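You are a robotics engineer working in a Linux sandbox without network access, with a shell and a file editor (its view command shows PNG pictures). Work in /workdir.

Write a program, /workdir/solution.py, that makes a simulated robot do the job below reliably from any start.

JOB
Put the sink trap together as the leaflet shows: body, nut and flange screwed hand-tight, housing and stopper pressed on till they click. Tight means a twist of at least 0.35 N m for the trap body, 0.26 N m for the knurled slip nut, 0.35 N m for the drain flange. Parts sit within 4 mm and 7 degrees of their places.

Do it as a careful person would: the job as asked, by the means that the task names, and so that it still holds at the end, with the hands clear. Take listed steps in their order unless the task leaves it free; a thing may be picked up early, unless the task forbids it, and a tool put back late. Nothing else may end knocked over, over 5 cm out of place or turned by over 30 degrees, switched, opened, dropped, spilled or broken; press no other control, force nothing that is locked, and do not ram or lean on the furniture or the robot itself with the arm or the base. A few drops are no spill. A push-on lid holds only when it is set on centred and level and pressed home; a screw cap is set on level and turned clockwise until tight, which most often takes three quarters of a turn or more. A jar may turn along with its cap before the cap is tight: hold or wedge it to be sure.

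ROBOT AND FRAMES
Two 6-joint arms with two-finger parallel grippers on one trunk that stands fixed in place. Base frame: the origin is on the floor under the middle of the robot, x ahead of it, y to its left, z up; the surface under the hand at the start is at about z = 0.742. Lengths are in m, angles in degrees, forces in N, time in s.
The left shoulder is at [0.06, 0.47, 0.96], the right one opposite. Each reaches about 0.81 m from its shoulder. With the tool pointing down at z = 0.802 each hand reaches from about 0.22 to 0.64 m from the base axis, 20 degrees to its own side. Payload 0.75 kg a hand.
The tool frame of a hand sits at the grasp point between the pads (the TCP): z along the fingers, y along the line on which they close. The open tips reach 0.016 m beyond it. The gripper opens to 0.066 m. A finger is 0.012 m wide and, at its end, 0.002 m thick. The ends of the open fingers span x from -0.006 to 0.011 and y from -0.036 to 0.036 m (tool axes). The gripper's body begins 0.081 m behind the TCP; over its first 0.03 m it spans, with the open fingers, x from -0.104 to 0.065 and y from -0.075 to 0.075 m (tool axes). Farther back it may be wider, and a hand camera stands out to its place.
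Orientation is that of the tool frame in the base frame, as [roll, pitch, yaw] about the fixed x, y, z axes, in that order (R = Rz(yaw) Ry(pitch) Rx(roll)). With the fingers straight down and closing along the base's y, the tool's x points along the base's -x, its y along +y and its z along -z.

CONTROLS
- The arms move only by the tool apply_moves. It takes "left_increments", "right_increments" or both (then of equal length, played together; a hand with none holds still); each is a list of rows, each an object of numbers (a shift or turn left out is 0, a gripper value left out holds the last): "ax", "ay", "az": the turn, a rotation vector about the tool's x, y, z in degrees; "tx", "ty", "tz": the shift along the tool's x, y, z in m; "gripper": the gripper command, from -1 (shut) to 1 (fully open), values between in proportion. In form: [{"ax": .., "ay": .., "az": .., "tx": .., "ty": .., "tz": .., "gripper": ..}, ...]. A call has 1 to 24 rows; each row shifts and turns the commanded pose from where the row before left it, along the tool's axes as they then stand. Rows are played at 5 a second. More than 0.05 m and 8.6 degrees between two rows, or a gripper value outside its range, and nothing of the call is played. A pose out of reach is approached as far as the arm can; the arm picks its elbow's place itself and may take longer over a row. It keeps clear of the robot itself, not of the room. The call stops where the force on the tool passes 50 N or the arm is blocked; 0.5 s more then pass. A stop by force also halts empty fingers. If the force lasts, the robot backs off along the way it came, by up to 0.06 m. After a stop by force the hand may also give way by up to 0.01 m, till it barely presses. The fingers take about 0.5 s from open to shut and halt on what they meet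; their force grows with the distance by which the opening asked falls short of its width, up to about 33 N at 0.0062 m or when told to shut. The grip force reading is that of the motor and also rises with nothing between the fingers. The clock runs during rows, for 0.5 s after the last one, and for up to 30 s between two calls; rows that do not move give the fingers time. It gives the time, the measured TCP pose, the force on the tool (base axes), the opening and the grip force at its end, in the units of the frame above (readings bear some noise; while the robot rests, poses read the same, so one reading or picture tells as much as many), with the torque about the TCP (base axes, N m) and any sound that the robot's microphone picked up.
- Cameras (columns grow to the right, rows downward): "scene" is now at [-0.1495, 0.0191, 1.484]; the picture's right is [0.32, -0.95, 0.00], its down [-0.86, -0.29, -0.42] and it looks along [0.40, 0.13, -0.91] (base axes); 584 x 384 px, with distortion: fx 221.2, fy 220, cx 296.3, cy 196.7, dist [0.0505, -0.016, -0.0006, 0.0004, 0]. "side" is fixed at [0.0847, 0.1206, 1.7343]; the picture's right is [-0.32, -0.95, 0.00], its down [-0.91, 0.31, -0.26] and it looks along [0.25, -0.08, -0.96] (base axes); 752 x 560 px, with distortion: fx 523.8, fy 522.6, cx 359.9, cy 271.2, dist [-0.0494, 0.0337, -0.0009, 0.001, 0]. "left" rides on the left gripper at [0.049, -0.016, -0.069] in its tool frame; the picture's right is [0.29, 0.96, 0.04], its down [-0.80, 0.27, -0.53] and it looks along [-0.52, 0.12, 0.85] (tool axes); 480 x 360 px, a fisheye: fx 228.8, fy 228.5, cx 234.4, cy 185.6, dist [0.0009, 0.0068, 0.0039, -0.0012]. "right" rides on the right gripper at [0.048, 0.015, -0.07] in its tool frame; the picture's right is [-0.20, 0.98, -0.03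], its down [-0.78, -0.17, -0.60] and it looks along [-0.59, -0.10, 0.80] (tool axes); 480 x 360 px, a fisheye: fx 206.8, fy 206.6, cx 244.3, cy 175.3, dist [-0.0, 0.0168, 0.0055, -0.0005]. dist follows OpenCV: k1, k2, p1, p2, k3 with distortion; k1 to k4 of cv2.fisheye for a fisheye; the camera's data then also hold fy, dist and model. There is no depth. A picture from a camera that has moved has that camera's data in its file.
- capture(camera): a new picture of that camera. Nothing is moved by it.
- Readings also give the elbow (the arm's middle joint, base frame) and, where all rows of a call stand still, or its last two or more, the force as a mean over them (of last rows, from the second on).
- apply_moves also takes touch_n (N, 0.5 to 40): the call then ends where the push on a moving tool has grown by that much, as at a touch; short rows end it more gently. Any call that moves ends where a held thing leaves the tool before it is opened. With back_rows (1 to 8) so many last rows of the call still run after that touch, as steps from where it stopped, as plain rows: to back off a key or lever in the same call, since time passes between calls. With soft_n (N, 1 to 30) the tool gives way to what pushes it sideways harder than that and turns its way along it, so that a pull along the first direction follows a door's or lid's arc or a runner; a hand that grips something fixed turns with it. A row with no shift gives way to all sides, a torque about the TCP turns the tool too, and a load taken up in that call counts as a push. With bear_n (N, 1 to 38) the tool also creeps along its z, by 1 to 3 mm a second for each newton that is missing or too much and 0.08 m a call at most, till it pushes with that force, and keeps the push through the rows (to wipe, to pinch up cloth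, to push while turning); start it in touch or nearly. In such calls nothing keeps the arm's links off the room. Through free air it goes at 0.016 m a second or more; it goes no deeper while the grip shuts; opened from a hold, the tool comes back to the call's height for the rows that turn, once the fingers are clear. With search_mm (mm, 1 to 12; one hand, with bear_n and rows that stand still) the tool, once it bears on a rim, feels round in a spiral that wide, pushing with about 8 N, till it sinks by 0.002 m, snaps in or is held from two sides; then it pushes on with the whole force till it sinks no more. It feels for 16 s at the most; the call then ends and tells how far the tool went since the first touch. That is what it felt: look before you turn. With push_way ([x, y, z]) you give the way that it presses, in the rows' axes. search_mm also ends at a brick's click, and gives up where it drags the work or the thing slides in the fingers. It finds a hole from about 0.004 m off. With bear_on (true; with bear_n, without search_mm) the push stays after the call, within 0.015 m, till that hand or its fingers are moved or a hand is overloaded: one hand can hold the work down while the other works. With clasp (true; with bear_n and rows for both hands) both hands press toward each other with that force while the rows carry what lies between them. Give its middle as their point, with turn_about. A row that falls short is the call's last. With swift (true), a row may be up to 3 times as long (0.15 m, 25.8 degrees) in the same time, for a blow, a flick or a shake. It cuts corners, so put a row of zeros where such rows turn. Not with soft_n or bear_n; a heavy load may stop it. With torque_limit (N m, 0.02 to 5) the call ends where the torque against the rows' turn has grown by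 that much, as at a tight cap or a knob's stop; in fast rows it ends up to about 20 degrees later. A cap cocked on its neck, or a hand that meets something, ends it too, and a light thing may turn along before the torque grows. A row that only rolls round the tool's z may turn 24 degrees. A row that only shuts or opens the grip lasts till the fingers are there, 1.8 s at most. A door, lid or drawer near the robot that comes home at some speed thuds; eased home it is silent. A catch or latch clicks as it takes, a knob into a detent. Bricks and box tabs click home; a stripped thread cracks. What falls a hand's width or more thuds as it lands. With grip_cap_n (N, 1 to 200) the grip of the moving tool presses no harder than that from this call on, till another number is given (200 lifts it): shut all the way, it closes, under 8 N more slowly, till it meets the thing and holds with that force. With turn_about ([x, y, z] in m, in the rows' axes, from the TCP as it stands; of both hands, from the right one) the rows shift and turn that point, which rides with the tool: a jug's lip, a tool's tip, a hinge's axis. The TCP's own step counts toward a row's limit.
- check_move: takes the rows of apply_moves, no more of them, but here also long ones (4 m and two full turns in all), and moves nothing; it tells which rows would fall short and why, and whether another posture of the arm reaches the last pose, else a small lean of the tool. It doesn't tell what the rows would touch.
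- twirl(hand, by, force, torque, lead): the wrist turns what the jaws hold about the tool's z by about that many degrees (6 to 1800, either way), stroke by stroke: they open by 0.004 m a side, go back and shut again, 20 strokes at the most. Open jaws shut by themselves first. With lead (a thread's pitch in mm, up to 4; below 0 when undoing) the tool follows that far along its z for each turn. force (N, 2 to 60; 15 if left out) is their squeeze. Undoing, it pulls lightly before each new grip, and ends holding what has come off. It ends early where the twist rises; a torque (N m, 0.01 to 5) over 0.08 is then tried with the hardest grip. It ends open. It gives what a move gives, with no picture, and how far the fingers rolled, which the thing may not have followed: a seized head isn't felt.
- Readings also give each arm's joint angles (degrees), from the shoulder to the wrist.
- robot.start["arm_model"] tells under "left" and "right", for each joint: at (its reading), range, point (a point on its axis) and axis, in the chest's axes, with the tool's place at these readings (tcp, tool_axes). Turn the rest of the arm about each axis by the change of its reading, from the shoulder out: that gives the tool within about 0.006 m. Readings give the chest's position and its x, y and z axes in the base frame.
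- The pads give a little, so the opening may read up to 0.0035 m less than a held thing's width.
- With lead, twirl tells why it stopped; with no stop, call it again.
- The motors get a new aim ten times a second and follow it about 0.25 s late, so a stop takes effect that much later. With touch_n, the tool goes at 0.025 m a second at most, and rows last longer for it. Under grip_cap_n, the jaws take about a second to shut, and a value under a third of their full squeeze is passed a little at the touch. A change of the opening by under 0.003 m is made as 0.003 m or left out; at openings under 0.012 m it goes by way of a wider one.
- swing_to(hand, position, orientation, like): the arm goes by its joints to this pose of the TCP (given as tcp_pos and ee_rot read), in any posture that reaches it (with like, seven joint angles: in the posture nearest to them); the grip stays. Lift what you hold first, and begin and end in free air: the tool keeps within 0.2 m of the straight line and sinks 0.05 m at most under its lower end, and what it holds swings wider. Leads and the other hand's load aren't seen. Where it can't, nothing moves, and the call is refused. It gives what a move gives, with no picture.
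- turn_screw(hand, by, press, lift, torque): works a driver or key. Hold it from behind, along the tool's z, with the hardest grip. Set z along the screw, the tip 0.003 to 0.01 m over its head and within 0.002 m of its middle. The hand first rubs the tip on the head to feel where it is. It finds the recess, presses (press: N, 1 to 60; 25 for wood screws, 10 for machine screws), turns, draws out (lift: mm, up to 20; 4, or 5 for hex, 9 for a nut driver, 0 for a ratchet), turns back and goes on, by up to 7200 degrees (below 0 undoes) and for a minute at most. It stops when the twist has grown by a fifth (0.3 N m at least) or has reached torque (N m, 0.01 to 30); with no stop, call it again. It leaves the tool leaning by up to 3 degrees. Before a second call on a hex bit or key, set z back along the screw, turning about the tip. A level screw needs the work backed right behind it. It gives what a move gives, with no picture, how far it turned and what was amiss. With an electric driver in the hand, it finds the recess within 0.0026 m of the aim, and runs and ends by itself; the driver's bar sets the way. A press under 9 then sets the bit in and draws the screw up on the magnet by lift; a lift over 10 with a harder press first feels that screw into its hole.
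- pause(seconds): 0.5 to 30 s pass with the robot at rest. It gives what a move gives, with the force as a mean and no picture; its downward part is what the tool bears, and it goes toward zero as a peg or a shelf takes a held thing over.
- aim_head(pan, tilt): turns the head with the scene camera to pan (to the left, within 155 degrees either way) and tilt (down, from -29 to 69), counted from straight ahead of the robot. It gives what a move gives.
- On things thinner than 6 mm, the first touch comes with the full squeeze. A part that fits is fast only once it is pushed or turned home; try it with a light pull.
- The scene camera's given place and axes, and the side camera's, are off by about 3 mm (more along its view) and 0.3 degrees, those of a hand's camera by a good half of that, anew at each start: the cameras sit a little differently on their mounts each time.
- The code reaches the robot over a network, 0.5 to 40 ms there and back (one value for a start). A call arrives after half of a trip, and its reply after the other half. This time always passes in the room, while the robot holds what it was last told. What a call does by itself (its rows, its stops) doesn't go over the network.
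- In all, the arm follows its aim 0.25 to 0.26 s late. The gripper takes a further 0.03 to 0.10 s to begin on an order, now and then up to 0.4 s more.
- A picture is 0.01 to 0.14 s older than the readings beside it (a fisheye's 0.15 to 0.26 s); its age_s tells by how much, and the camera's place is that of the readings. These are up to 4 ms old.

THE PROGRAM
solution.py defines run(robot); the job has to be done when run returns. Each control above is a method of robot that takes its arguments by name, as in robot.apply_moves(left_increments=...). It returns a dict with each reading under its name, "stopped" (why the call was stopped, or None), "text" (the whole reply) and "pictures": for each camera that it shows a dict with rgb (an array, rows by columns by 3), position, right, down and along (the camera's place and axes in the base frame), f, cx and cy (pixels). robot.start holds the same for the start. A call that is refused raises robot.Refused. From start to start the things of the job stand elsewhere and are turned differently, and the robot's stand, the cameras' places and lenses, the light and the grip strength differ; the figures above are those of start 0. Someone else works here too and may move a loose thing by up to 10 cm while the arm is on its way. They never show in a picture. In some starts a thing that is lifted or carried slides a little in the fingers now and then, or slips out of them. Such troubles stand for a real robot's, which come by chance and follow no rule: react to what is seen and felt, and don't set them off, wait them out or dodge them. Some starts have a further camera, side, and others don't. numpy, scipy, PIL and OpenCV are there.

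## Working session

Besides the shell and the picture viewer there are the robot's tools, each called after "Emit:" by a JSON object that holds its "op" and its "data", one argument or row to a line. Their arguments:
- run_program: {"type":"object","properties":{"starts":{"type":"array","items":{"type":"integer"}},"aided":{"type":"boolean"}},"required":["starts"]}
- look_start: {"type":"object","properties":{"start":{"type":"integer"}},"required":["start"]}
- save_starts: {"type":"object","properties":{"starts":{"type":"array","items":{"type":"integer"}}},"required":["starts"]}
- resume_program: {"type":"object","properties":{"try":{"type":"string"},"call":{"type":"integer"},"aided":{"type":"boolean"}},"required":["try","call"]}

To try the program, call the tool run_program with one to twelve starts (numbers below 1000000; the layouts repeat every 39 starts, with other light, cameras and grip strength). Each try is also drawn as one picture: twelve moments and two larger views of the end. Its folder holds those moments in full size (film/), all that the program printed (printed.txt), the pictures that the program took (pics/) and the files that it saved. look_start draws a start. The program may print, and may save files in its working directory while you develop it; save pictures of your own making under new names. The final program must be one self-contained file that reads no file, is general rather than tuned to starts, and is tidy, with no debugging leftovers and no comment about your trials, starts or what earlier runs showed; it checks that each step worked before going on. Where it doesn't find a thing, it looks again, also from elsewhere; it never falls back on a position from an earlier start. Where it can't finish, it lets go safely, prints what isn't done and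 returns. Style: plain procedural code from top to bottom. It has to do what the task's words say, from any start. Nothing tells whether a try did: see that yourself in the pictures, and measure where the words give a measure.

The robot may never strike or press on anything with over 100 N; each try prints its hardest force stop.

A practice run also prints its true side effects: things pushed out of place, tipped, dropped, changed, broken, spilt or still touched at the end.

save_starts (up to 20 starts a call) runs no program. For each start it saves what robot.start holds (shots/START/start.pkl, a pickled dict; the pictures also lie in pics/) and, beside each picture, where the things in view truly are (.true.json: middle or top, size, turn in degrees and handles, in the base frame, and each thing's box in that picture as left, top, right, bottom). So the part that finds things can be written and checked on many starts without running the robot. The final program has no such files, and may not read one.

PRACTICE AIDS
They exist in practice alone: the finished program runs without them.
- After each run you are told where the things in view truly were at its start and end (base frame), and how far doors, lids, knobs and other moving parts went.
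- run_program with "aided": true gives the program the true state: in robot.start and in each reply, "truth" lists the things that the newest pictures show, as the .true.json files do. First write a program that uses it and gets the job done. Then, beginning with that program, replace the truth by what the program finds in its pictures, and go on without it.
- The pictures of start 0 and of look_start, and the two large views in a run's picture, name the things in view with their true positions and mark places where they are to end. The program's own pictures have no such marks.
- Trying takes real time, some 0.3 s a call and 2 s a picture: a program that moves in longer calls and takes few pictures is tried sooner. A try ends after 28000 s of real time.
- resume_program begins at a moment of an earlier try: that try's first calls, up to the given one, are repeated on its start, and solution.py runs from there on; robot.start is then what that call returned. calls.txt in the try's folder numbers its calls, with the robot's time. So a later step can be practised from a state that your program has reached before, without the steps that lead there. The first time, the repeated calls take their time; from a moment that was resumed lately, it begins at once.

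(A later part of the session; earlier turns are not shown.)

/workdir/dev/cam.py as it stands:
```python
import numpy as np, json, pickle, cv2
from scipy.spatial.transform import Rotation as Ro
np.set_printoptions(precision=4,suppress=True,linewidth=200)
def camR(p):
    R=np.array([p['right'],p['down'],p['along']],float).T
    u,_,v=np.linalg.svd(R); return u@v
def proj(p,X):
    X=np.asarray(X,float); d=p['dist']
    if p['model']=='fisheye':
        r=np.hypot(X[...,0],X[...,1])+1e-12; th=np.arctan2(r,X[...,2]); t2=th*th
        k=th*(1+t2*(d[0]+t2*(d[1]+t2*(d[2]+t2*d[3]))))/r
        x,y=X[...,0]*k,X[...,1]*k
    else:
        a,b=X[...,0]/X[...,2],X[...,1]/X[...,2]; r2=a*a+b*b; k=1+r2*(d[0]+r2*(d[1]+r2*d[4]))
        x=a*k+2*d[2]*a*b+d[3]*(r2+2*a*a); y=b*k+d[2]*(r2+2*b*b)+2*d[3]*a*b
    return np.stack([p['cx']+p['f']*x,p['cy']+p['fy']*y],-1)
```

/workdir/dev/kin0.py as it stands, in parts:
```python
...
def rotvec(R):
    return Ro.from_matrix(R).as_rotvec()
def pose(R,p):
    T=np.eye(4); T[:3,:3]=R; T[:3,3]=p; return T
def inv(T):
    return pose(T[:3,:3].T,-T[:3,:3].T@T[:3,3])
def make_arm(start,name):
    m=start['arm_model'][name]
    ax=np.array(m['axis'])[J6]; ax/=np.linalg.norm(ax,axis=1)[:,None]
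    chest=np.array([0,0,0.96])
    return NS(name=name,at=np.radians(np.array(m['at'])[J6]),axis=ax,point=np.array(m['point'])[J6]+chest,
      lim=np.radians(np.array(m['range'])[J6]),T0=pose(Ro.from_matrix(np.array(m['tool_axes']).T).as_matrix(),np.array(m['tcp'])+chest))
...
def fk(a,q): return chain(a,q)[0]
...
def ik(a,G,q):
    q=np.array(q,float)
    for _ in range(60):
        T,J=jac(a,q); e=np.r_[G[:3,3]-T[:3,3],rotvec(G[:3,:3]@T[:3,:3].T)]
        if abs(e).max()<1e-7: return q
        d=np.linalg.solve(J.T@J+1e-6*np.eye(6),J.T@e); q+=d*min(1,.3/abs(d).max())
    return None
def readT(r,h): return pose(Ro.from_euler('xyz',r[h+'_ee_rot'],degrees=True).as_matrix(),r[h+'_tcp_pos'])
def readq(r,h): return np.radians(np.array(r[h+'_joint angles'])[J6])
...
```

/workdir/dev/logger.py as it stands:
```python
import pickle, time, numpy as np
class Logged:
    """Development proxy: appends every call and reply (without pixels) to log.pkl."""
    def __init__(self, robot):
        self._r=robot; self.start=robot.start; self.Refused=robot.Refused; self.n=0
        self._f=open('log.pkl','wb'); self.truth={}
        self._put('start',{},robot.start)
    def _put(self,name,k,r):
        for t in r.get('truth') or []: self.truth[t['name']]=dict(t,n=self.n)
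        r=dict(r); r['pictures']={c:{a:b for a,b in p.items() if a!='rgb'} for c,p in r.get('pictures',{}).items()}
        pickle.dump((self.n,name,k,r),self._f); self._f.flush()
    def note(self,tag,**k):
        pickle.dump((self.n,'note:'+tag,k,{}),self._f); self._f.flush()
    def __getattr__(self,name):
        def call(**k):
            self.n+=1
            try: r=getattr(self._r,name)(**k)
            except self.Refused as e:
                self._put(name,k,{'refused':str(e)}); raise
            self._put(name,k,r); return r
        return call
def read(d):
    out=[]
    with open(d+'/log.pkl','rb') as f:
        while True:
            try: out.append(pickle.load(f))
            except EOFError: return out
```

View /workdir/tmp/m.png

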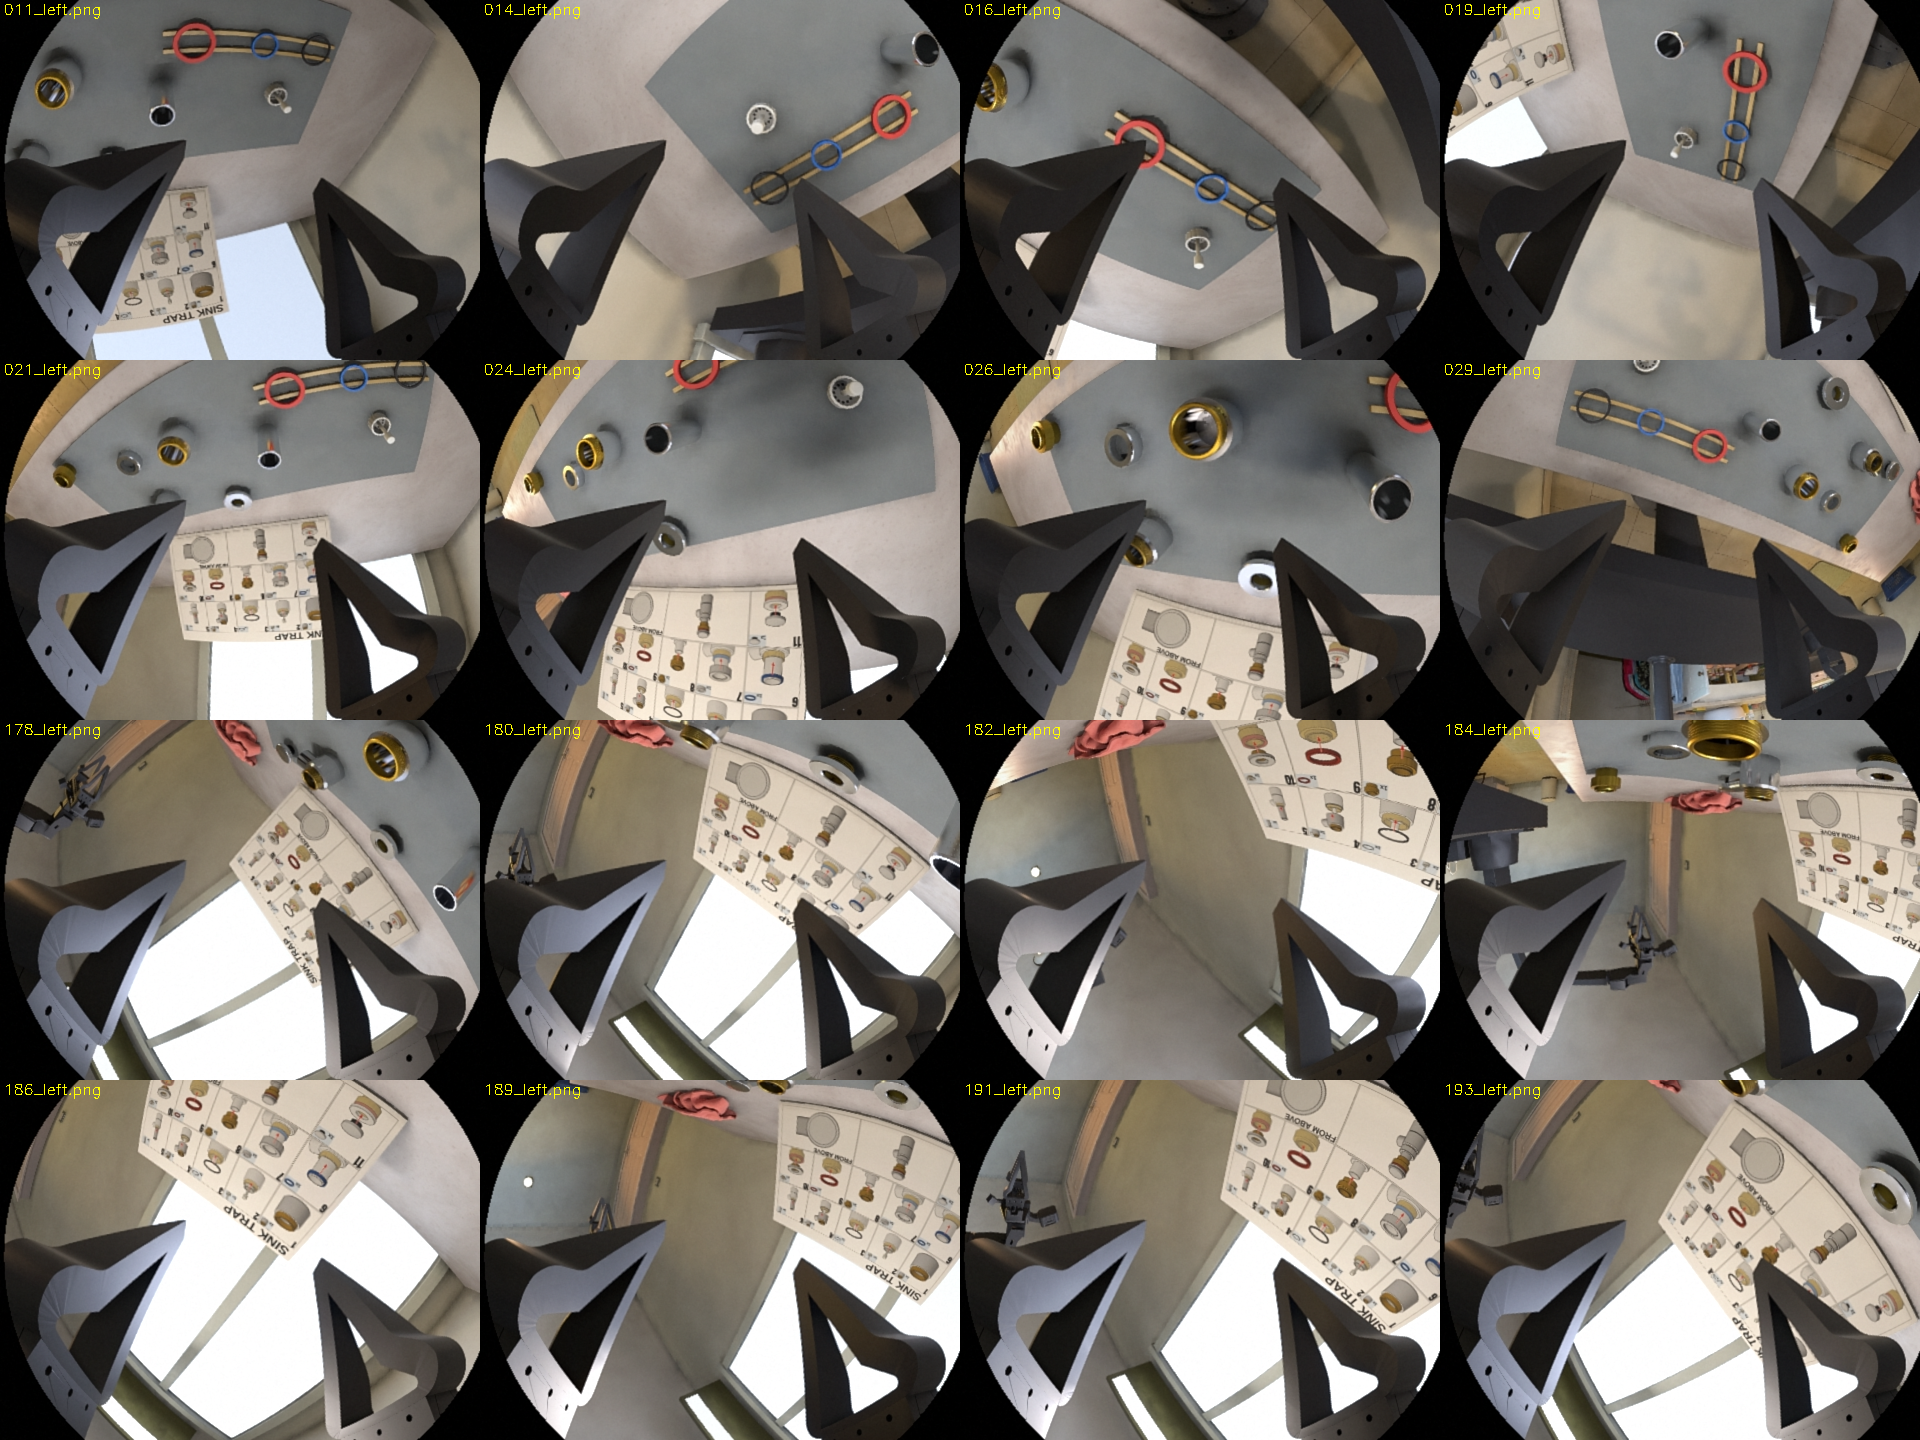

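```bash
cd /workdir && cat > tmp/e2.py <<'E'
def run(robot):
    np.set_printoptions(precision=2,suppress=True,linewidth=220,sign=' ',floatmode='fixed')
    robot=Logged(robot); s=robot.start
    a=make_arm(s,'left'); h='left'
    R0=np.diag([-1.,1,-1]); C=pose(R0,[.36,.05,.90])
    r=robot.swing_to(hand='right',position=[.4,-.4,1.0],orientation=[180,0,180])
    r=robot.swing_to(hand=h,position=C[:3,3].tolist(),orientation=[180,0,180])
    def rep(tag,r):
        T=readT(r,h); q=ik(a,T,readq(r,h)); qc=ik(a,C,q)
        print(f'{tag:14s}',r['t'],'cmd',(C[:3,3]-[.36,.05,.9])*1e3,'pos',(T[:3,3]-[.36,.05,.9])*1e3,'rot',np.degrees(rotvec(T[:3,:3]@R0.T)),'qerr',np.degrees(q-qc),'F',np.array(r.get(h+'_mean force',r[h+'_wrist_force'])),r['stopped'] or '')
    def mv(tag,ds,**k):
        rows=[]
        for d in ds:
            d=np.array(d)*1e-3; C[:3,3]+=d; v=R0.T@d; rows.append(dict(tx=float(v[0]),ty=float(v[1]),tz=float(v[2])))
        rep(tag,robot.apply_moves(left_increments=rows,**k))
    rep('swing',r)
    for i in range(3): rep('pause',robot.pause(seconds=1))
    for i in range(4): mv('zero',[(0,0,0)])
    for i in range(3): rep('other',robot.apply_moves(right_increments=[{'tz':.01}]))
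    for i in range(8): mv('x+',[(.5,0,0)])
    for i in range(3): rep('pause',robot.pause(seconds=1))
    for i in range(8): mv('x-',[(-.5,0,0)])
    for i in range(6): mv('tiny',[(0,.05,0)])
    for i in range(14): mv('down',[(0,0,-2)])
    for i in range(14): mv('up',[(0,0,2)])
    for i in range(6): mv('down slow',[(0,0,-.5)]*10)
    for i in range(4): mv('down touch',[(0,0,-.5)]*10,touch_n=20)
    for i in range(4): mv('up soft',[(0,0,.5)]*10,soft_n=10)
    for i in range(2): mv('zero',[(0,0,0)])
E
cat dev/logger.py dev/kin0.py tmp/e2.py > solution.py
```

```text
(no output)
```

Emit:
{"op": "run_program", "data": {
  "starts": [1],
  "aided": true
}}

```text
start 1: the program ran to its end; ended at 91 s after 81 calls; force stops 0; side effects: none; picture: runs/006_start1/film.png
truly, at the start (base frame, m): trap cup middle [0.413, -0.04, 0.769], turned 99.0 degrees; hair strainer middle [0.474, 0.259, 0.771], turned -78.0 degrees; black gasket middle [0.392, 0.308, 0.753], turned -85.0 degrees; inlet pipe middle [0.456, 0.088, 0.78], turned -97.0 degrees; blue slip washer middle [0.395, 0.222, 0.755], turned 83.0 degrees; red basin seal middle [0.394, 0.13, 0.755], turned 81.0 degrees; trap body middle [0.53, -0.158, 0.771], turned 175.0 degrees; knurled slip nut middle [0.412, -0.152, 0.753], turned 96.0 degrees; brass drain housing middle [0.351, -0.307, 0.763], turned -160.0 degrees; drain flange middle [0.577, -0.009, 0.755], turned -96.0 degrees; pop-up stopper middle [0.564, -0.265, 0.757], turned 59.0 degrees; plumbing board middle [0.459, 0.007, 0.746], turned -90.0 degrees
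truly, at the end (base frame, m): trap cup middle [0.413, -0.04, 0.769], turned 99.0 degrees; hair strainer middle [0.474, 0.259, 0.771], turned -78.0 degrees; black gasket middle [0.392, 0.308, 0.753], turned -85.0 degrees; inlet pipe middle [0.456, 0.088, 0.78], turned -97.0 degrees; blue slip washer middle [0.395, 0.222, 0.755], turned 83.0 degrees; red basin seal middle [0.394, 0.13, 0.755], turned 81.0 degrees; trap body middle [0.53, -0.158, 0.771], turned 175.0 degrees; knurled slip nut middle [0.412, -0.152, 0.753], turned 96.0 degrees; brass drain housing middle [0.351, -0.307, 0.763], turned -160.0 degrees; drain flange middle [0.577, -0.009, 0.755], turned -96.0 degrees; pop-up stopper middle [0.564, -0.265, 0.757], turned 59.0 degrees; plumbing board middle [0.459, 0.007, 0.746], turned -90.0 degrees; coral towel middle [0.645, -0.528, 0.761], its own corners [[0.605, -0.415, 0.745], [0.566, -0.523, 0.746], [0.546, -0.642, 0.747], [0.637, -0.434, 0.782]], 29% lying open; sink trap leaflet middle [0.782, -0.058, 0.872], turned -96.0 degrees
.14  0.25 -0.30] F [ 2.60 -2.50 -0.70] 
down slow      59.1 cmd [  0.00   0.30 -10.00] pos [ -1.50   3.30 -23.80] rot [ 1.30  1.10 -0.11] qerr [-0.11  1.39  0.27  0.14  0.04 -0.26] F [ 2.70 -3.40  0.20] 
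down slow      61.6 cmd [  0.00   0.30 -15.00] pos [ -1.00   3.20 -26.20] rot [ 1.10  1.00 -0.11] qerr [-0.16  1.17  0.15  0.17  0.16 -0.32] F [ 2.50 -2.80  1.40] 
down slow      64.1 cmd [  0.00   0.30 -20.00] pos [ -0.90   2.60 -28.90] rot [ 0.80  0.70 -0.10] qerr [-0.11  0.84  0.27  0.10 -0.05 -0.24] F [ 1.80 -2.10  1.30] 
down slow      66.7 cmd [  0.00   0.30 -25.00] pos [ -0.40   2.10 -30.20] rot [ 0.50  0.50 -0.10] qerr [-0.12  0.50  0.15  0.12  0.05 -0.26] F [ 1.10 -1.10  1.10] 
down slow      69.2 cmd [  0.00   0.30 -30.00] pos [ -0.30   2.00 -33.90] rot [ 0.40  0.50 -0.10] qerr [-0.15  0.39  0.08  0.18  0.15 -0.31] F [-0.50 -0.80  2.40] 
down touch     71.8 cmd [  0.00   0.30 -35.00] pos [ -0.40   2.20 -38.40] rot [ 0.40  0.50 -0.10] qerr [-0.15  0.32  0.12  0.18  0.19 -0.31] F [-0.20  1.10  1.80] 
down touch     74.3 cmd [  0.00   0.30 -40.00] pos [ -0.40   1.80 -42.60] rot [ 0.30  0.40 -0.10] qerr [-0.12  0.23  0.11  0.16  0.14 -0.27] F [ 0.50 -0.60  1.70] 
down touch     76.8 cmd [  0.00   0.30 -45.00] pos [ -0.30   1.90 -48.20] rot [ 0.30  0.40 -0.10] qerr [-0.13  0.28  0.15  0.16  0.06 -0.29] F [ 0.50  0.00  1.60] 
down touch     79.4 cmd [  0.00   0.30 -50.00] pos [  0.00   1.70 -52.60] rot [ 0.40  0.40 -0.10] qerr [-0.13  0.36 -0.13  0.10  0.33 -0.26] F [ 1.00 -0.80  1.60] 
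up soft        81.9 cmd [  0.00   0.30 -45.00] pos [ -0.90   2.60 -52.60] rot [ 0.60  0.60 -0.10] qerr [-0.12  0.68  0.30  0.14 -0.15 -0.27] F [-0.10  1.20 -0.60] 
up soft        84.5 cmd [  0.00   0.30 -40.00] pos [ -2.10   4.50 -52.60] rot [ 1.20  1.00 -0.11] qerr [-0.13  1.10  0.56  0.12 -0.10 -0.28] F [ 0.10  0.20 -1.50] 
up soft        87.0 cmd [  0.00   0.30 -35.00] pos [ -3.30   6.00 -51.50] rot [ 1.60  1.30 -0.12] qerr [-0.12  1.34  0.93  0.13 -0.21 -0.28] F [-1.50  2.00 -1.40] 
up soft        89.5 cmd [  0.00   0.30 -30.00] pos [ -3.30   6.10 -49.30] rot [ 1.80  1.50 -0.12] qerr [-0.14  1.69  0.85  0.17 -0.20 -0.32] F [ 0.70 -0.70 -1.60] 
zero           90.3 cmd [  0.00   0.30 -30.00] pos [ -3.30   6.10 -49.30] rot [ 1.80  1.50 -0.12] qerr [-0.14  1.69  0.85  0.17 -0.20 -0.32] F [ 0.15 -0.75 -1.58] 
zero           91.0 cmd [  0.00   0.30 -30.00] pos [ -3.30   6.10 -49.30] rot [ 1.80  1.50 -0.12] qerr [-0.14  1.69  0.85  0.17 -0.20 -0.32] F [ 0.19 -0.69 -1.62]
```

```bash
cd /workdir && cat runs/006_start1/printed.txt
```

```text
swing          2.7 cmd [ 0.00  0.00  0.00] pos [-3.60  5.00 -7.60] rot [ 1.10  1.00  0.09] qerr [-0.07  0.19  1.17  0.18  0.12 -0.02] F [-3.50  4.00 -0.20] 
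pause          4.3 cmd [ 0.00  0.00  0.00] pos [-2.80  3.80 -7.00] rot [ 0.90  0.80 -0.01] qerr [-0.04  0.26  0.93  0.13  0.01 -0.08] F [-3.08  4.73 -0.36] 
pause          5.8 cmd [ 0.00  0.00  0.00] pos [-2.80  3.80 -7.00] rot [ 0.90  0.80 -0.01] qerr [-0.04  0.26  0.93  0.13  0.01 -0.08] F [-3.76  4.43 -0.16] 
pause          7.3 cmd [ 0.00  0.00  0.00] pos [-2.80  3.80 -7.00] rot [ 0.90  0.80 -0.01] qerr [-0.04  0.26  0.93  0.13  0.01 -0.08] F [-3.31  4.80 -0.26] 
zero           8.1 cmd [ 0.00  0.00  0.00] pos [-2.80  3.70 -7.00] rot [ 0.90  0.80 -0.01] qerr [-0.04  0.28  0.90  0.13  0.02 -0.07] F [-3.24  4.94 -0.31] 
zero           8.8 cmd [ 0.00  0.00  0.00] pos [-2.80  3.70 -7.00] rot [ 0.90  0.80 -0.01] qerr [-0.04  0.28  0.90  0.13  0.02 -0.07] F [-3.17  4.73 -0.41] 
zero           9.5 cmd [ 0.00  0.00  0.00] pos [-2.80  3.70 -7.00] rot [ 0.90  0.80 -0.01] qerr [-0.04  0.28  0.90  0.13  0.02 -0.07] F [-3.49  4.67 -0.27] 
zero           10.3 cmd [ 0.00  0.00  0.00] pos [-2.80  3.70 -7.00] rot [ 0.90  0.80 -0.01] qerr [-0.04  0.28  0.90  0.13  0.02 -0.07] F [-3.58  4.98 -0.05] 
other          11.0 cmd [ 0.00  0.00  0.00] pos [-2.80  3.70 -7.00] rot [ 0.90  0.80 -0.01] qerr [-0.04  0.28  0.90  0.13  0.02 -0.07] F [-3.90  4.60 -0.20] 
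other          11.7 cmd [ 0.00  0.00  0.00] pos [-2.80  3.70 -7.00] rot [ 0.90  0.80 -0.01] qerr [-0.04  0.28  0.90  0.13  0.02 -0.07] F [-3.10  5.10 -0.20] 
other          12.5 cmd [ 0.00  0.00  0.00] pos [-2.80  3.70 -7.00] rot [ 0.90  0.80 -0.01] qerr [-0.04  0.28  0.90  0.13  0.02 -0.07] F [-4.40  4.70  0.20] 
x+             13.2 cmd [ 0.50  0.00  0.00] pos [-2.80  3.70 -7.00] rot [ 0.90  0.80 -0.01] qerr [ 0.01  0.21  1.01  0.13 -0.02 -0.03] F [-2.70  4.60 -0.30] 
x+             14.0 cmd [ 1.00  0.00  0.00] pos [-2.80  3.70 -7.00] rot [ 0.90  0.80 -0.01] qerr [ 0.05  0.15  1.12  0.13 -0.07  0.02] F [-2.90  4.50 -0.30] 
x+             14.7 cmd [ 1.50  0.00  0.00] pos [-2.10  3.10 -7.50] rot [ 0.90  0.80 -0.11] qerr [ 0.08  0.31  0.94  0.13 -0.05 -0.06] F [-3.30  4.70 -0.40] 
x+             15.4 cmd [ 2.00  0.00  0.00] pos [-2.00  2.90 -7.30] rot [ 0.90  0.80 -0.11] qerr [ 0.13  0.28  0.95  0.13 -0.03 -0.01] F [-3.60  4.90 -1.00] 
x+             16.2 cmd [ 2.50  0.00  0.00] pos [-1.50  2.50 -7.30] rot [ 0.80  0.70 -0.10] qerr [ 0.16  0.24  1.01  0.10 -0.20  0.03] F [-2.90  5.00 -0.30] 
x+             16.9 cmd [ 3.00  0.00  0.00] pos [-1.00  2.20 -6.90] rot [ 0.80  0.70 -0.10] qerr [ 0.18  0.27  0.88  0.10 -0.09  0.05] F [-3.90  4.90 -0.20] 
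x+             17.7 cmd [ 3.50  0.00  0.00] pos [-0.80  2.30 -7.10] rot [ 0.80  0.70 -0.10] qerr [ 0.20  0.22  1.00  0.10 -0.17  0.07] F [-3.30  5.20 -0.20] 
x+             18.4 cmd [ 4.00  0.00  0.00] pos [-0.50  1.90 -7.90] rot [ 0.80  0.70 -0.10] qerr [ 0.24  0.31  1.00  0.10 -0.26  0.11] F [-3.80  5.30 -1.30] 
pause          19.9 cmd [ 4.00  0.00  0.00] pos [-0.50  1.90 -7.90] rot [ 0.80  0.70 -0.10] qerr [ 0.24  0.31  1.00  0.10 -0.26  0.11] F [-3.77  5.05 -0.39] 
pause          21.5 cmd [ 4.00  0.00  0.00] pos [-0.50  1.90 -7.90] rot [ 0.80  0.70 -0.10] qerr [ 0.24  0.31  1.00  0.10 -0.26  0.11] F [-3.62  4.89 -0.29] 
pause          23.0 cmd [ 4.00  0.00  0.00] pos [-0.40  1.90 -7.90] rot [ 0.80  0.70 -0.10] qerr [ 0.23  0.32  0.98  0.10 -0.25  0.10] F [-3.65  4.87 -0.44] 
x-             23.7 cmd [ 3.50  0.00  0.00] pos [-0.40  1.90 -7.90] rot [ 0.80  0.70 -0.10] qerr [ 0.19  0.39  0.87  0.10 -0.20  0.06] F [-2.50  4.90 -0.90] 
x-             24.5 cmd [ 3.00  0.00  0.00] pos [-0.40  1.90 -7.90] rot [ 0.80  0.70 -0.10] qerr [ 0.14  0.46  0.75  0.10 -0.15  0.02] F [-3.70  5.60 -0.20] 
x-             25.2 cmd [ 2.50  0.00  0.00] pos [-0.40  1.90 -7.90] rot [ 0.80  0.70 -0.10] qerr [ 0.10  0.52  0.64  0.10 -0.10 -0.03] F [-1.90  1.80 -0.20] 
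x-             25.9 cmd [ 2.00  0.00  0.00] pos [-0.40  1.90 -7.90] rot [ 0.80  0.70 -0.10] qerr [ 0.05  0.58  0.52  0.10 -0.05 -0.07] F [-2.70  2.10 -0.20] 
x-             26.7 cmd [ 1.50  0.00  0.00] pos [-0.40  1.90 -7.90] rot [ 0.80  0.70 -0.10] qerr [ 0.01  0.65  0.41  0.10  0.00 -0.12] F [-0.30  0.90  0.80] 
x-             27.4 cmd [ 1.00  0.00  0.00] pos [-0.40  1.90 -7.90] rot [ 0.80  0.70 -0.10] qerr [-0.04  0.71  0.29  0.10  0.05 -0.16] F [ 0.60  1.00 -0.80] 
x-             28.2 cmd [ 0.50  0.00  0.00] pos [-0.40  1.80 -7.90] rot [ 0.80  0.70 -0.10] qerr [-0.07  0.80  0.15  0.10  0.11 -0.20] F [ 1.10 -1.80  0.00] 
x-             28.9 cmd [ 0.00  0.00  0.00] pos [-0.40  1.80 -7.90] rot [ 0.80  0.70 -0.10] qerr [-0.12  0.86  0.04  0.10  0.16 -0.25] F [ 1.20 -2.70  0.60] 
tiny           29.6 cmd [ 0.00  0.05  0.00] pos [-0.40  1.80 -7.90] rot [ 0.80  0.70 -0.10] qerr [-0.12  0.87  0.02  0.10  0.17 -0.24] F [ 1.10 -2.40  1.60] 
tiny           30.4 cmd [ 0.00  0.10  0.00] pos [-0.40  1.80 -7.90] rot [ 0.80  0.70 -0.10] qerr [-0.11  0.88  0.00  0.10  0.18 -0.24] F [ 1.50 -1.20  0.60] 
tiny           31.1 cmd [ 0.00  0.15  0.00] pos [-0.40  1.80 -7.90] rot [ 0.80  0.70 -0.10] qerr [-0.11  0.89 -0.01  0.10  0.18 -0.24] F [ 1.20 -1.90  1.00] 
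tiny           31.9 cmd [ 0.00  0.20  0.00] pos [-0.40  1.80 -7.90] rot [ 0.80  0.70 -0.10] qerr [-0.11  0.89 -0.03  0.10  0.19 -0.24] F [ 0.60 -1.70  0.40] 
tiny           32.6 cmd [ 0.00  0.25  0.00] pos [-0.40  1.80 -7.90] rot [ 0.80  0.70 -0.10] qerr [-0.10  0.90 -0.04  0.10  0.20 -0.23] F [ 2.30 -2.50  0.40] 
tiny           33.3 cmd [ 0.00  0.30  0.00] pos [-0.40  2.10 -8.90] rot [ 0.80  0.80 -0.11] qerr [-0.15  0.96  0.06  0.19  0.10 -0.30] F [ 2.10 -3.00  1.30] 
down           34.1 cmd [ 0.00  0.30 -2.00] pos [-0.60  1.90 -9.60] rot [ 0.80  0.70 -0.10] qerr [-0.09  0.86 -0.02  0.10  0.22 -0.22] F [ 1.70 -2.40  0.90] 
down           34.8 cmd [ 0.00  0.30 -4.00] pos [ -0.40   1.60 -10.10] rot [ 0.70  0.60 -0.10] qerr [-0.08  0.75 -0.13  0.08  0.30 -0.20] F [ 0.50 -1.80  1.70] 
down           35.5 cmd [ 0.00  0.30 -6.00] pos [ -0.10   1.50 -10.90] rot [ 0.50  0.50 -0.10] qerr [-0.11  0.58 -0.06  0.12  0.18 -0.24] F [-0.20 -1.00  0.80] 
down           36.3 cmd [ 0.00  0.30 -8.00] pos [  0.20   1.40 -11.90] rot [ 0.40  0.40 -0.10] qerr [-0.12  0.47 -0.07  0.09  0.16 -0.25] F [ 1.40 -1.30  1.70] 
down           37.0 cmd [  0.00   0.30 -10.00] pos [ -0.60   1.90 -14.30] rot [ 0.50  0.50 -0.10] qerr [-0.09  0.42  0.11  0.12  0.17 -0.23] F [ 0.80 -0.20  1.20] 
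down           37.8 cmd [  0.00   0.30 -12.00] pos [ -0.30   1.60 -14.80] rot [ 0.40  0.40 -0.10] qerr [-0.09  0.32 -0.01  0.09  0.25 -0.22] F [-0.10  0.20  0.80] 
down           38.5 cmd [  0.00   0.30 -14.00] pos [ -0.50   2.20 -17.30] rot [ 0.40  0.40 -0.10] qerr [-0.11  0.22  0.26  0.09  0.08 -0.24] F [ 0.90 -0.90  1.50] 
down           39.2 cmd [  0.00   0.30 -16.00] pos [ -0.40   2.10 -19.50] rot [ 0.50  0.50 -0.10] qerr [-0.12  0.37  0.04  0.12  0.29 -0.26] F [-0.30  0.20  1.30] 
down           40.0 cmd [  0.00   0.30 -18.00] pos [ -0.30   1.90 -20.50] rot [ 0.30  0.40 -0.10] qerr [-0.13  0.19  0.15  0.15  0.13 -0.28] F [ 0.60 -0.40  1.70] 
down           40.7 cmd [  0.00   0.30 -20.00] pos [ -0.10   1.70 -22.70] rot [ 0.30  0.40 -0.10] qerr [-0.14  0.27  0.06  0.15  0.15 -0.28] F [ 0.50 -0.50  2.40] 
down           41.5 cmd [  0.00   0.30 -22.00] pos [ -0.20   1.90 -25.00] rot [ 0.30  0.40 -0.10] qerr [-0.14  0.24  0.16  0.16  0.07 -0.29] F [ 0.10 -1.30  1.40] 
down           42.2 cmd [  0.00   0.30 -24.00] pos [ -0.30   1.80 -26.80] rot [ 0.30  0.40 -0.10] qerr [-0.13  0.24  0.13  0.16  0.11 -0.27] F [ 0.30 -0.80  1.20] 
down           42.9 cmd [  0.00   0.30 -26.00] pos [ -0.40   1.90 -29.10] rot [ 0.40  0.40 -0.10] qerr [-0.10  0.29  0.10  0.09  0.17 -0.23] F [ 0.50  0.00  0.90] 
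down           43.7 cmd [  0.00   0.30 -28.00] pos [ -0.10   1.50 -30.90] rot [ 0.30  0.40 -0.10] qerr [-0.13  0.32 -0.00  0.16  0.16 -0.27] F [ 0.20 -1.20  1.90] 
up             44.4 cmd [  0.00   0.30 -26.00] pos [ -0.30   1.80 -31.30] rot [ 0.40  0.40 -0.10] qerr [-0.11  0.47  0.22  0.09 -0.13 -0.24] F [ 0.40 -1.20  0.20] 
up             45.1 cmd [  0.00   0.30 -24.00] pos [ -0.80   2.60 -31.60] rot [ 0.50  0.60 -0.10] qerr [-0.15  0.56  0.51  0.20 -0.32 -0.32] F [-0.90 -0.40  1.10] 
up             45.9 cmd [  0.00   0.30 -22.00] pos [ -1.40   3.10 -31.50] rot [ 0.80  0.70 -0.10] qerr [-0.09  0.75  0.56  0.10 -0.25 -0.23] F [-2.20  1.80  0.60] 
up             46.6 cmd [  0.00   0.30 -20.00] pos [ -1.70   3.80 -31.60] rot [ 1.00  0.80 -0.11] qerr [-0.10  0.88  0.74  0.07 -0.34 -0.23] F [-0.80  1.50 -0.50] 
up             47.4 cmd [  0.00   0.30 -18.00] pos [ -2.50   5.00 -31.30] rot [ 1.30  1.10 -0.11] qerr [-0.13  0.99  0.89  0.14 -0.18 -0.28] F [-1.50  3.10 -1.60] 
up             48.1 cmd [  0.00   0.30 -16.00] pos [ -2.50   5.30 -30.60] rot [ 1.40  1.20 -0.11] qerr [-0.16  1.12  0.92  0.16 -0.20 -0.32] F [-2.20  2.70 -1.20] 
up             48.8 cmd [  0.00   0.30 -14.00] pos [ -3.30   5.90 -30.30] rot [ 1.60  1.30 -0.12] qerr [-0.11  1.18  1.15  0.12 -0.28 -0.26] F [-1.10  2.20 -2.00] 
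up             49.6 cmd [  0.00   0.30 -12.00] pos [ -2.60   5.20 -28.00] rot [ 1.50  1.30 -0.12] qerr [-0.15  1.29  0.89  0.18 -0.21 -0.32] F [-1.80  2.60 -2.00] 
up             50.3 cmd [  0.00   0.30 -10.00] pos [ -2.60   5.30 -26.70] rot [ 1.60  1.30 -0.12] qerr [-0.14  1.36  0.90  0.12 -0.21 -0.29] F [-1.70  1.60 -1.90] 
up             51.0 cmd [ 0.00  0.30 -8.00] pos [ -2.60   5.20 -25.90] rot [ 1.70  1.40 -0.12] qerr [-0.14  1.55  0.81  0.15 -0.16 -0.30] F [-0.30  2.20 -1.90] 
up             51.8 cmd [ 0.00  0.30 -6.00] pos [ -3.00   5.50 -25.20] rot [ 1.90  1.50 -0.12] qerr [-0.11  1.68  0.84  0.11 -0.10 -0.26] F [-0.10  0.80 -2.50] 
up             52.5 cmd [ 0.00  0.30 -4.00] pos [ -3.30   6.00 -25.00] rot [ 2.00  1.60 -0.13] qerr [-0.12  1.75  1.07  0.13 -0.26 -0.28] F [-0.60  0.00 -2.50] 
up             53.2 cmd [ 0.00  0.30 -2.00] pos [ -3.10   6.00 -23.60] rot [ 2.10  1.70 -0.13] qerr [-0.15  1.90  0.92  0.15 -0.12 -0.32] F [-0.70  0.30 -2.60] 
up             54.0 cmd [ 0.00  0.30  0.00] pos [ -2.80   5.30 -21.70] rot [ 2.00  1.60 -0.13] qerr [-0.12  1.94  0.86  0.13 -0.25 -0.28] F [ 0.00  1.80 -2.10] 
down slow      56.5 cmd [ 0.00  0.30 -5.00] pos [ -1.80   4.20 -21.50] rot [ 1.70  1.40 -0.12] qerr [-0.14  1.71  0.24  0.14  0.25 -0.30] F [ 2.60 -2.50 -0.70] 
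down slow      59.1 cmd [  0.00   0.30 -10.00] pos [ -1.50   3.30 -23.80] rot [ 1.30  1.10 -0.11] qerr [-0.11  1.39  0.27  0.14  0.04 -0.26] F [ 2.70 -3.40  0.20] 
down slow      61.6 cmd [  0.00   0.30 -15.00] pos [ -1.00   3.20 -26.20] rot [ 1.10  1.00 -0.11] qerr [-0.16  1.17  0.15  0.17  0.16 -0.32] F [ 2.50 -2.80  1.40] 
down slow      64.1 cmd [  0.00   0.30 -20.00] pos [ -0.90   2.60 -28.90] rot [ 0.80  0.70 -0.10] qerr [-0.11  0.84  0.27  0.10 -0.05 -0.24] F [ 1.80 -2.10  1.30] 
down slow      66.7 cmd [  0.00   0.30 -25.00] pos [ -0.40   2.10 -30.20] rot [ 0.50  0.50 -0.10] qerr [-0.12  0.50  0.15  0.12  0.05 -0.26] F [ 1.10 -1.10  1.10] 
down slow      69.2 cmd [  0.00   0.30 -30.00] pos [ -0.30   2.00 -33.90] rot [ 0.40  0.50 -0.10] qerr [-0.15  0.39  0.08  0.18  0.15 -0.31] F [-0.50 -0.80  2.40] 
down touch     71.8 cmd [  0.00   0.30 -35.00] pos [ -0.40   2.20 -38.40] rot [ 0.40  0.50 -0.10] qerr [-0.15  0.32  0.12  0.18  0.19 -0.31] F [-0.20  1.10  1.80] 
down touch     74.3 cmd [  0.00   0.30 -40.00] pos [ -0.40   1.80 -42.60] rot [ 0.30  0.40 -0.10] qerr [-0.12  0.23  0.11  0.16  0.14 -0.27] F [ 0.50 -0.60  1.70] 
down touch     76.8 cmd [  0.00   0.30 -45.00] pos [ -0.30   1.90 -48.20] rot [ 0.30  0.40 -0.10] qerr [-0.13  0.28  0.15  0.16  0.06 -0.29] F [ 0.50  0.00  1.60] 
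down touch     79.4 cmd [  0.00   0.30 -50.00] pos [  0.00   1.70 -52.60] rot [ 0.40  0.40 -0.10] qerr [-0.13  0.36 -0.13  0.10  0.33 -0.26] F [ 1.00 -0.80  1.60] 
up soft        81.9 cmd [  0.00   0.30 -45.00] pos [ -0.90   2.60 -52.60] rot [ 0.60  0.60 -0.10] qerr [-0.12  0.68  0.30  0.14 -0.15 -0.27] F [-0.10  1.20 -0.60] 
up soft        84.5 cmd [  0.00   0.30 -40.00] pos [ -2.10   4.50 -52.60] rot [ 1.20  1.00 -0.11] qerr [-0.13  1.10  0.56  0.12 -0.10 -0.28] F [ 0.10  0.20 -1.50] 
up soft        87.0 cmd [  0.00   0.30 -35.00] pos [ -3.30   6.00 -51.50] rot [ 1.60  1.30 -0.12] qerr [-0.12  1.34  0.93  0.13 -0.21 -0.28] F [-1.50  2.00 -1.40] 
up soft        89.5 cmd [  0.00   0.30 -30.00] pos [ -3.30   6.10 -49.30] rot [ 1.80  1.50 -0.12] qerr [-0.14  1.69  0.85  0.17 -0.20 -0.32] F [ 0.70 -0.70 -1.60] 
zero           90.3 cmd [  0.00   0.30 -30.00] pos [ -3.30   6.10 -49.30] rot [ 1.80  1.50 -0.12] qerr [-0.14  1.69  0.85  0.17 -0.20 -0.32] F [ 0.15 -0.75 -1.58] 
zero           91.0 cmd [  0.00   0.30 -30.00] pos [ -3.30   6.10 -49.30] rot [ 1.80  1.50 -0.12] qerr [-0.14  1.69  0.85  0.17 -0.20 -0.32] F [ 0.19 -0.69 -1.62] 
```

```bash
cd /workdir && cat >> dev/cam.py <<'E'
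def rays(p,uv):
    uv=np.asarray(uv,float); d=p['dist']
    x=(uv[...,0]-p['cx'])/p['f']; y=(uv[...,1]-p['cy'])/p['fy']
    if p['model']=='fisheye':
        r=np.hypot(x,y)+1e-12; th=r.copy()
        for _ in range(12):
            t2=th*th; th=r/(1+t2*(d[0]+t2*(d[1]+t2*(d[2]+t2*d[3]))))
        return np.stack([x/r*np.sin(th),y/r*np.sin(th),np.cos(th)],-1)
    n=cv2.undistortPoints(np.stack([x,y],-1).reshape(-1,1,2),np.eye(3),np.array(d,float)).reshape(uv.shape)
    v=np.concatenate([n,np.ones(n.shape[:-1]+(1,))],-1); return v/np.linalg.norm(v,axis=-1,keepdims=True)
def shots(d):
    import glob
    from logger import read
    L=read(d); files=sorted((f for f in glob.glob(d+'/pics/*.png') if '/000_' not in f),key=lambda f:int(f.split('/')[-1].split('_')[0]))
    out=[];k=0; cmd={}
    for n,name,kw,r in L:
        if 'left_tcp_pos' in r: last=r
        if name=='note:at': cmd[kw['h']]=kw['cmd']
        if name=='capture':
            c=kw['camera']; p=dict(r['pictures'][c]); assert files[k].endswith(c+'.png')
            p.update(file=files[k],cam=c,reading=last,n=n,cmd=cmd.get(c),truth=r.get('truth')); k+=1; out.append(p)
    return L[0][3],out
E
cat > tmp/ba1.py <<'E'
import sys,time; sys.path.insert(0,'dev')
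from cam import *; from kin0 import *
from scipy.optimize import least_squares
s,S=shots('runs/005_start1')
arms={h:make_arm(s,h) for h in('left','right')}
sift=cv2.SIFT_create(contrastThreshold=.012,enable_precise_upscale=True)
t=time.time()
for p in S:
    im=cv2.imread(p['file']); g=cv2.cvtColor(im,cv2.COLOR_BGR2GRAY)
    k,d=sift.detectAndCompute(g,None); d=np.sqrt(d/d.sum(1,keepdims=True))
    p['uv']=np.array([x.pt for x in k]); p['sz']=np.array([x.size for x in k]); p['des']=d; p['ray']=rays(p,p['uv'])
    if p['cam'] in arms:
        h=p['cam'];T=readT(p['reading'],h); p['T']=T
        p['mount']=inv(T)@pose(camR(p),p['position'])
print(time.time()-t,[len(p['uv']) for p in S][:20])
for h in arms:
    M=np.array([p['mount'] for p in S if p['cam']==h]); print(M[:,:3,3].std(0)*1e3, np.degrees(np.std([rotvec(m[:3,:3]@M[0,:3,:3].T) for m in M],0)))
    arms[h].mount=pose(Ro.from_matrix(M[:,:3,:3]).mean().as_matrix(),M[:,:3,3].mean(0))
for p in S:
    if p['cam'] in arms:
        a=arms[p['cam']]; p['q']=ik(a,pose(camR(p),p['position'])@inv(a.mount),readq(p['reading'],a.name))
pairs=[]
for i in range(len(S)):
    for j in range(i):
        D=S[i]['des']@S[j]['des'].T; b=D.argmax(1); a=np.arange(len(b)); best=D[a,b]; mutual=D.argmax(0)[b]==a
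        D[a,b]=0; sec=D.max(1); ok=mutual&((1-best)<.6*(1-sec))&(np.linalg.norm(S[i]['uv']-S[j]['uv'][b],axis=1)>3)
        pairs.append(np.c_[np.full(ok.sum(),i),a[ok],np.full(ok.sum(),j),b[ok]])
pairs=np.vstack(pairs); print(len(pairs),time.time()-t)
for p in S: del p['des']
pickle.dump((s,S,arms,pairs),open('tmp/ba1.pkl','wb'))
E
python3 tmp/ba1.py
cat > tmp/ba2.py <<'E'
import sys,time; sys.path.insert(0,'dev')
from cam import *; from kin0 import *
from scipy.optimize import least_squares
s,S,arms,pairs=pickle.load(open('tmp/ba1.pkl','rb'))
np.set_printoptions(precision=2,suppress=True,linewidth=220,sign=' ',floatmode='fixed')
I,Jx=pairs[:,0],pairs[:,2]
ra=np.array([S[i]['ray'][k] for i,k in pairs[:,:2]]); rb=np.array([S[i]['ray'][k] for i,k in pairs[:,2:]])
def poses(x):
    out=[]
    for p in S:
        if p['cam'] in arms:
            a=arms[p['cam']]; y=x[:6] if a.name=='left' else x[6:12]
            out.append(fk(a,p['q']+y)@a.mount)
        else: out.append(pose(camR(p),p['position']))
    return np.array(out)
def epi(T,sel):
    a=np.einsum('nij,nj->ni',T[I[sel],:3,:3],ra[sel]); b=np.einsum('nij,nj->ni',T[Jx[sel],:3,:3],rb[sel])
    t=T[Jx[sel],:3,3]-T[I[sel],:3,3]
    ta,tb=np.cross(t,a),np.cross(t,b)
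    return (ta*b).sum(1)/np.sqrt((ta**2).sum(1)+(tb**2).sum(1))*215
T=poses(np.zeros(12)); base=np.linalg.norm(T[Jx,:3,3]-T[I,:3,3],axis=1); sel=np.where(base>.04)[0]
x=np.zeros(12)
for fs in(10,3,1):
    x=least_squares(lambda x:epi(poses(x),sel[::3]),x,loss='cauchy',f_scale=fs,max_nfev=12).x
    e=abs(epi(poses(x),sel)); print(np.degrees(x),np.percentile(e,[25,50,75]),len(e))
pickle.dump((x,poses(x)),open('tmp/ba2.pkl','wb'))
E
time python3 tmp/ba2.py
```

```text
5.56600022315979 [849, 817, 812, 1394, 714, 616, 689, 726, 941, 910, 897, 955, 701, 1036, 996, 947, 994, 1018, 979, 1014]
[0.1751 0.1527 0.1677] [0.0385 0.0302 0.0324]
[0.1567 0.165  0.1505] [0.0391 0.0346 0.0278]
357189 17.483213186264038
[-0.02  0.61 -0.72  0.04  1.34  1.49  1.00  0.10 -0.18 -3.76  0.95  3.88] [  0.40   1.00  27.47] 280789
[-0.25  0.59 -0.70  0.22  1.52  1.71  1.17  0.69 -0.78 -3.83  0.96  3.85] [  0.31   0.84  27.53] 280789
[-0.29  0.65 -0.71  0.26  1.54  1.75  1.20  0.86 -0.92 -3.81  0.95  3.85] [  0.30   0.84  27.54] 280789
real	0m11.569s
user	0m14.239s
sys	0m0.475s
```

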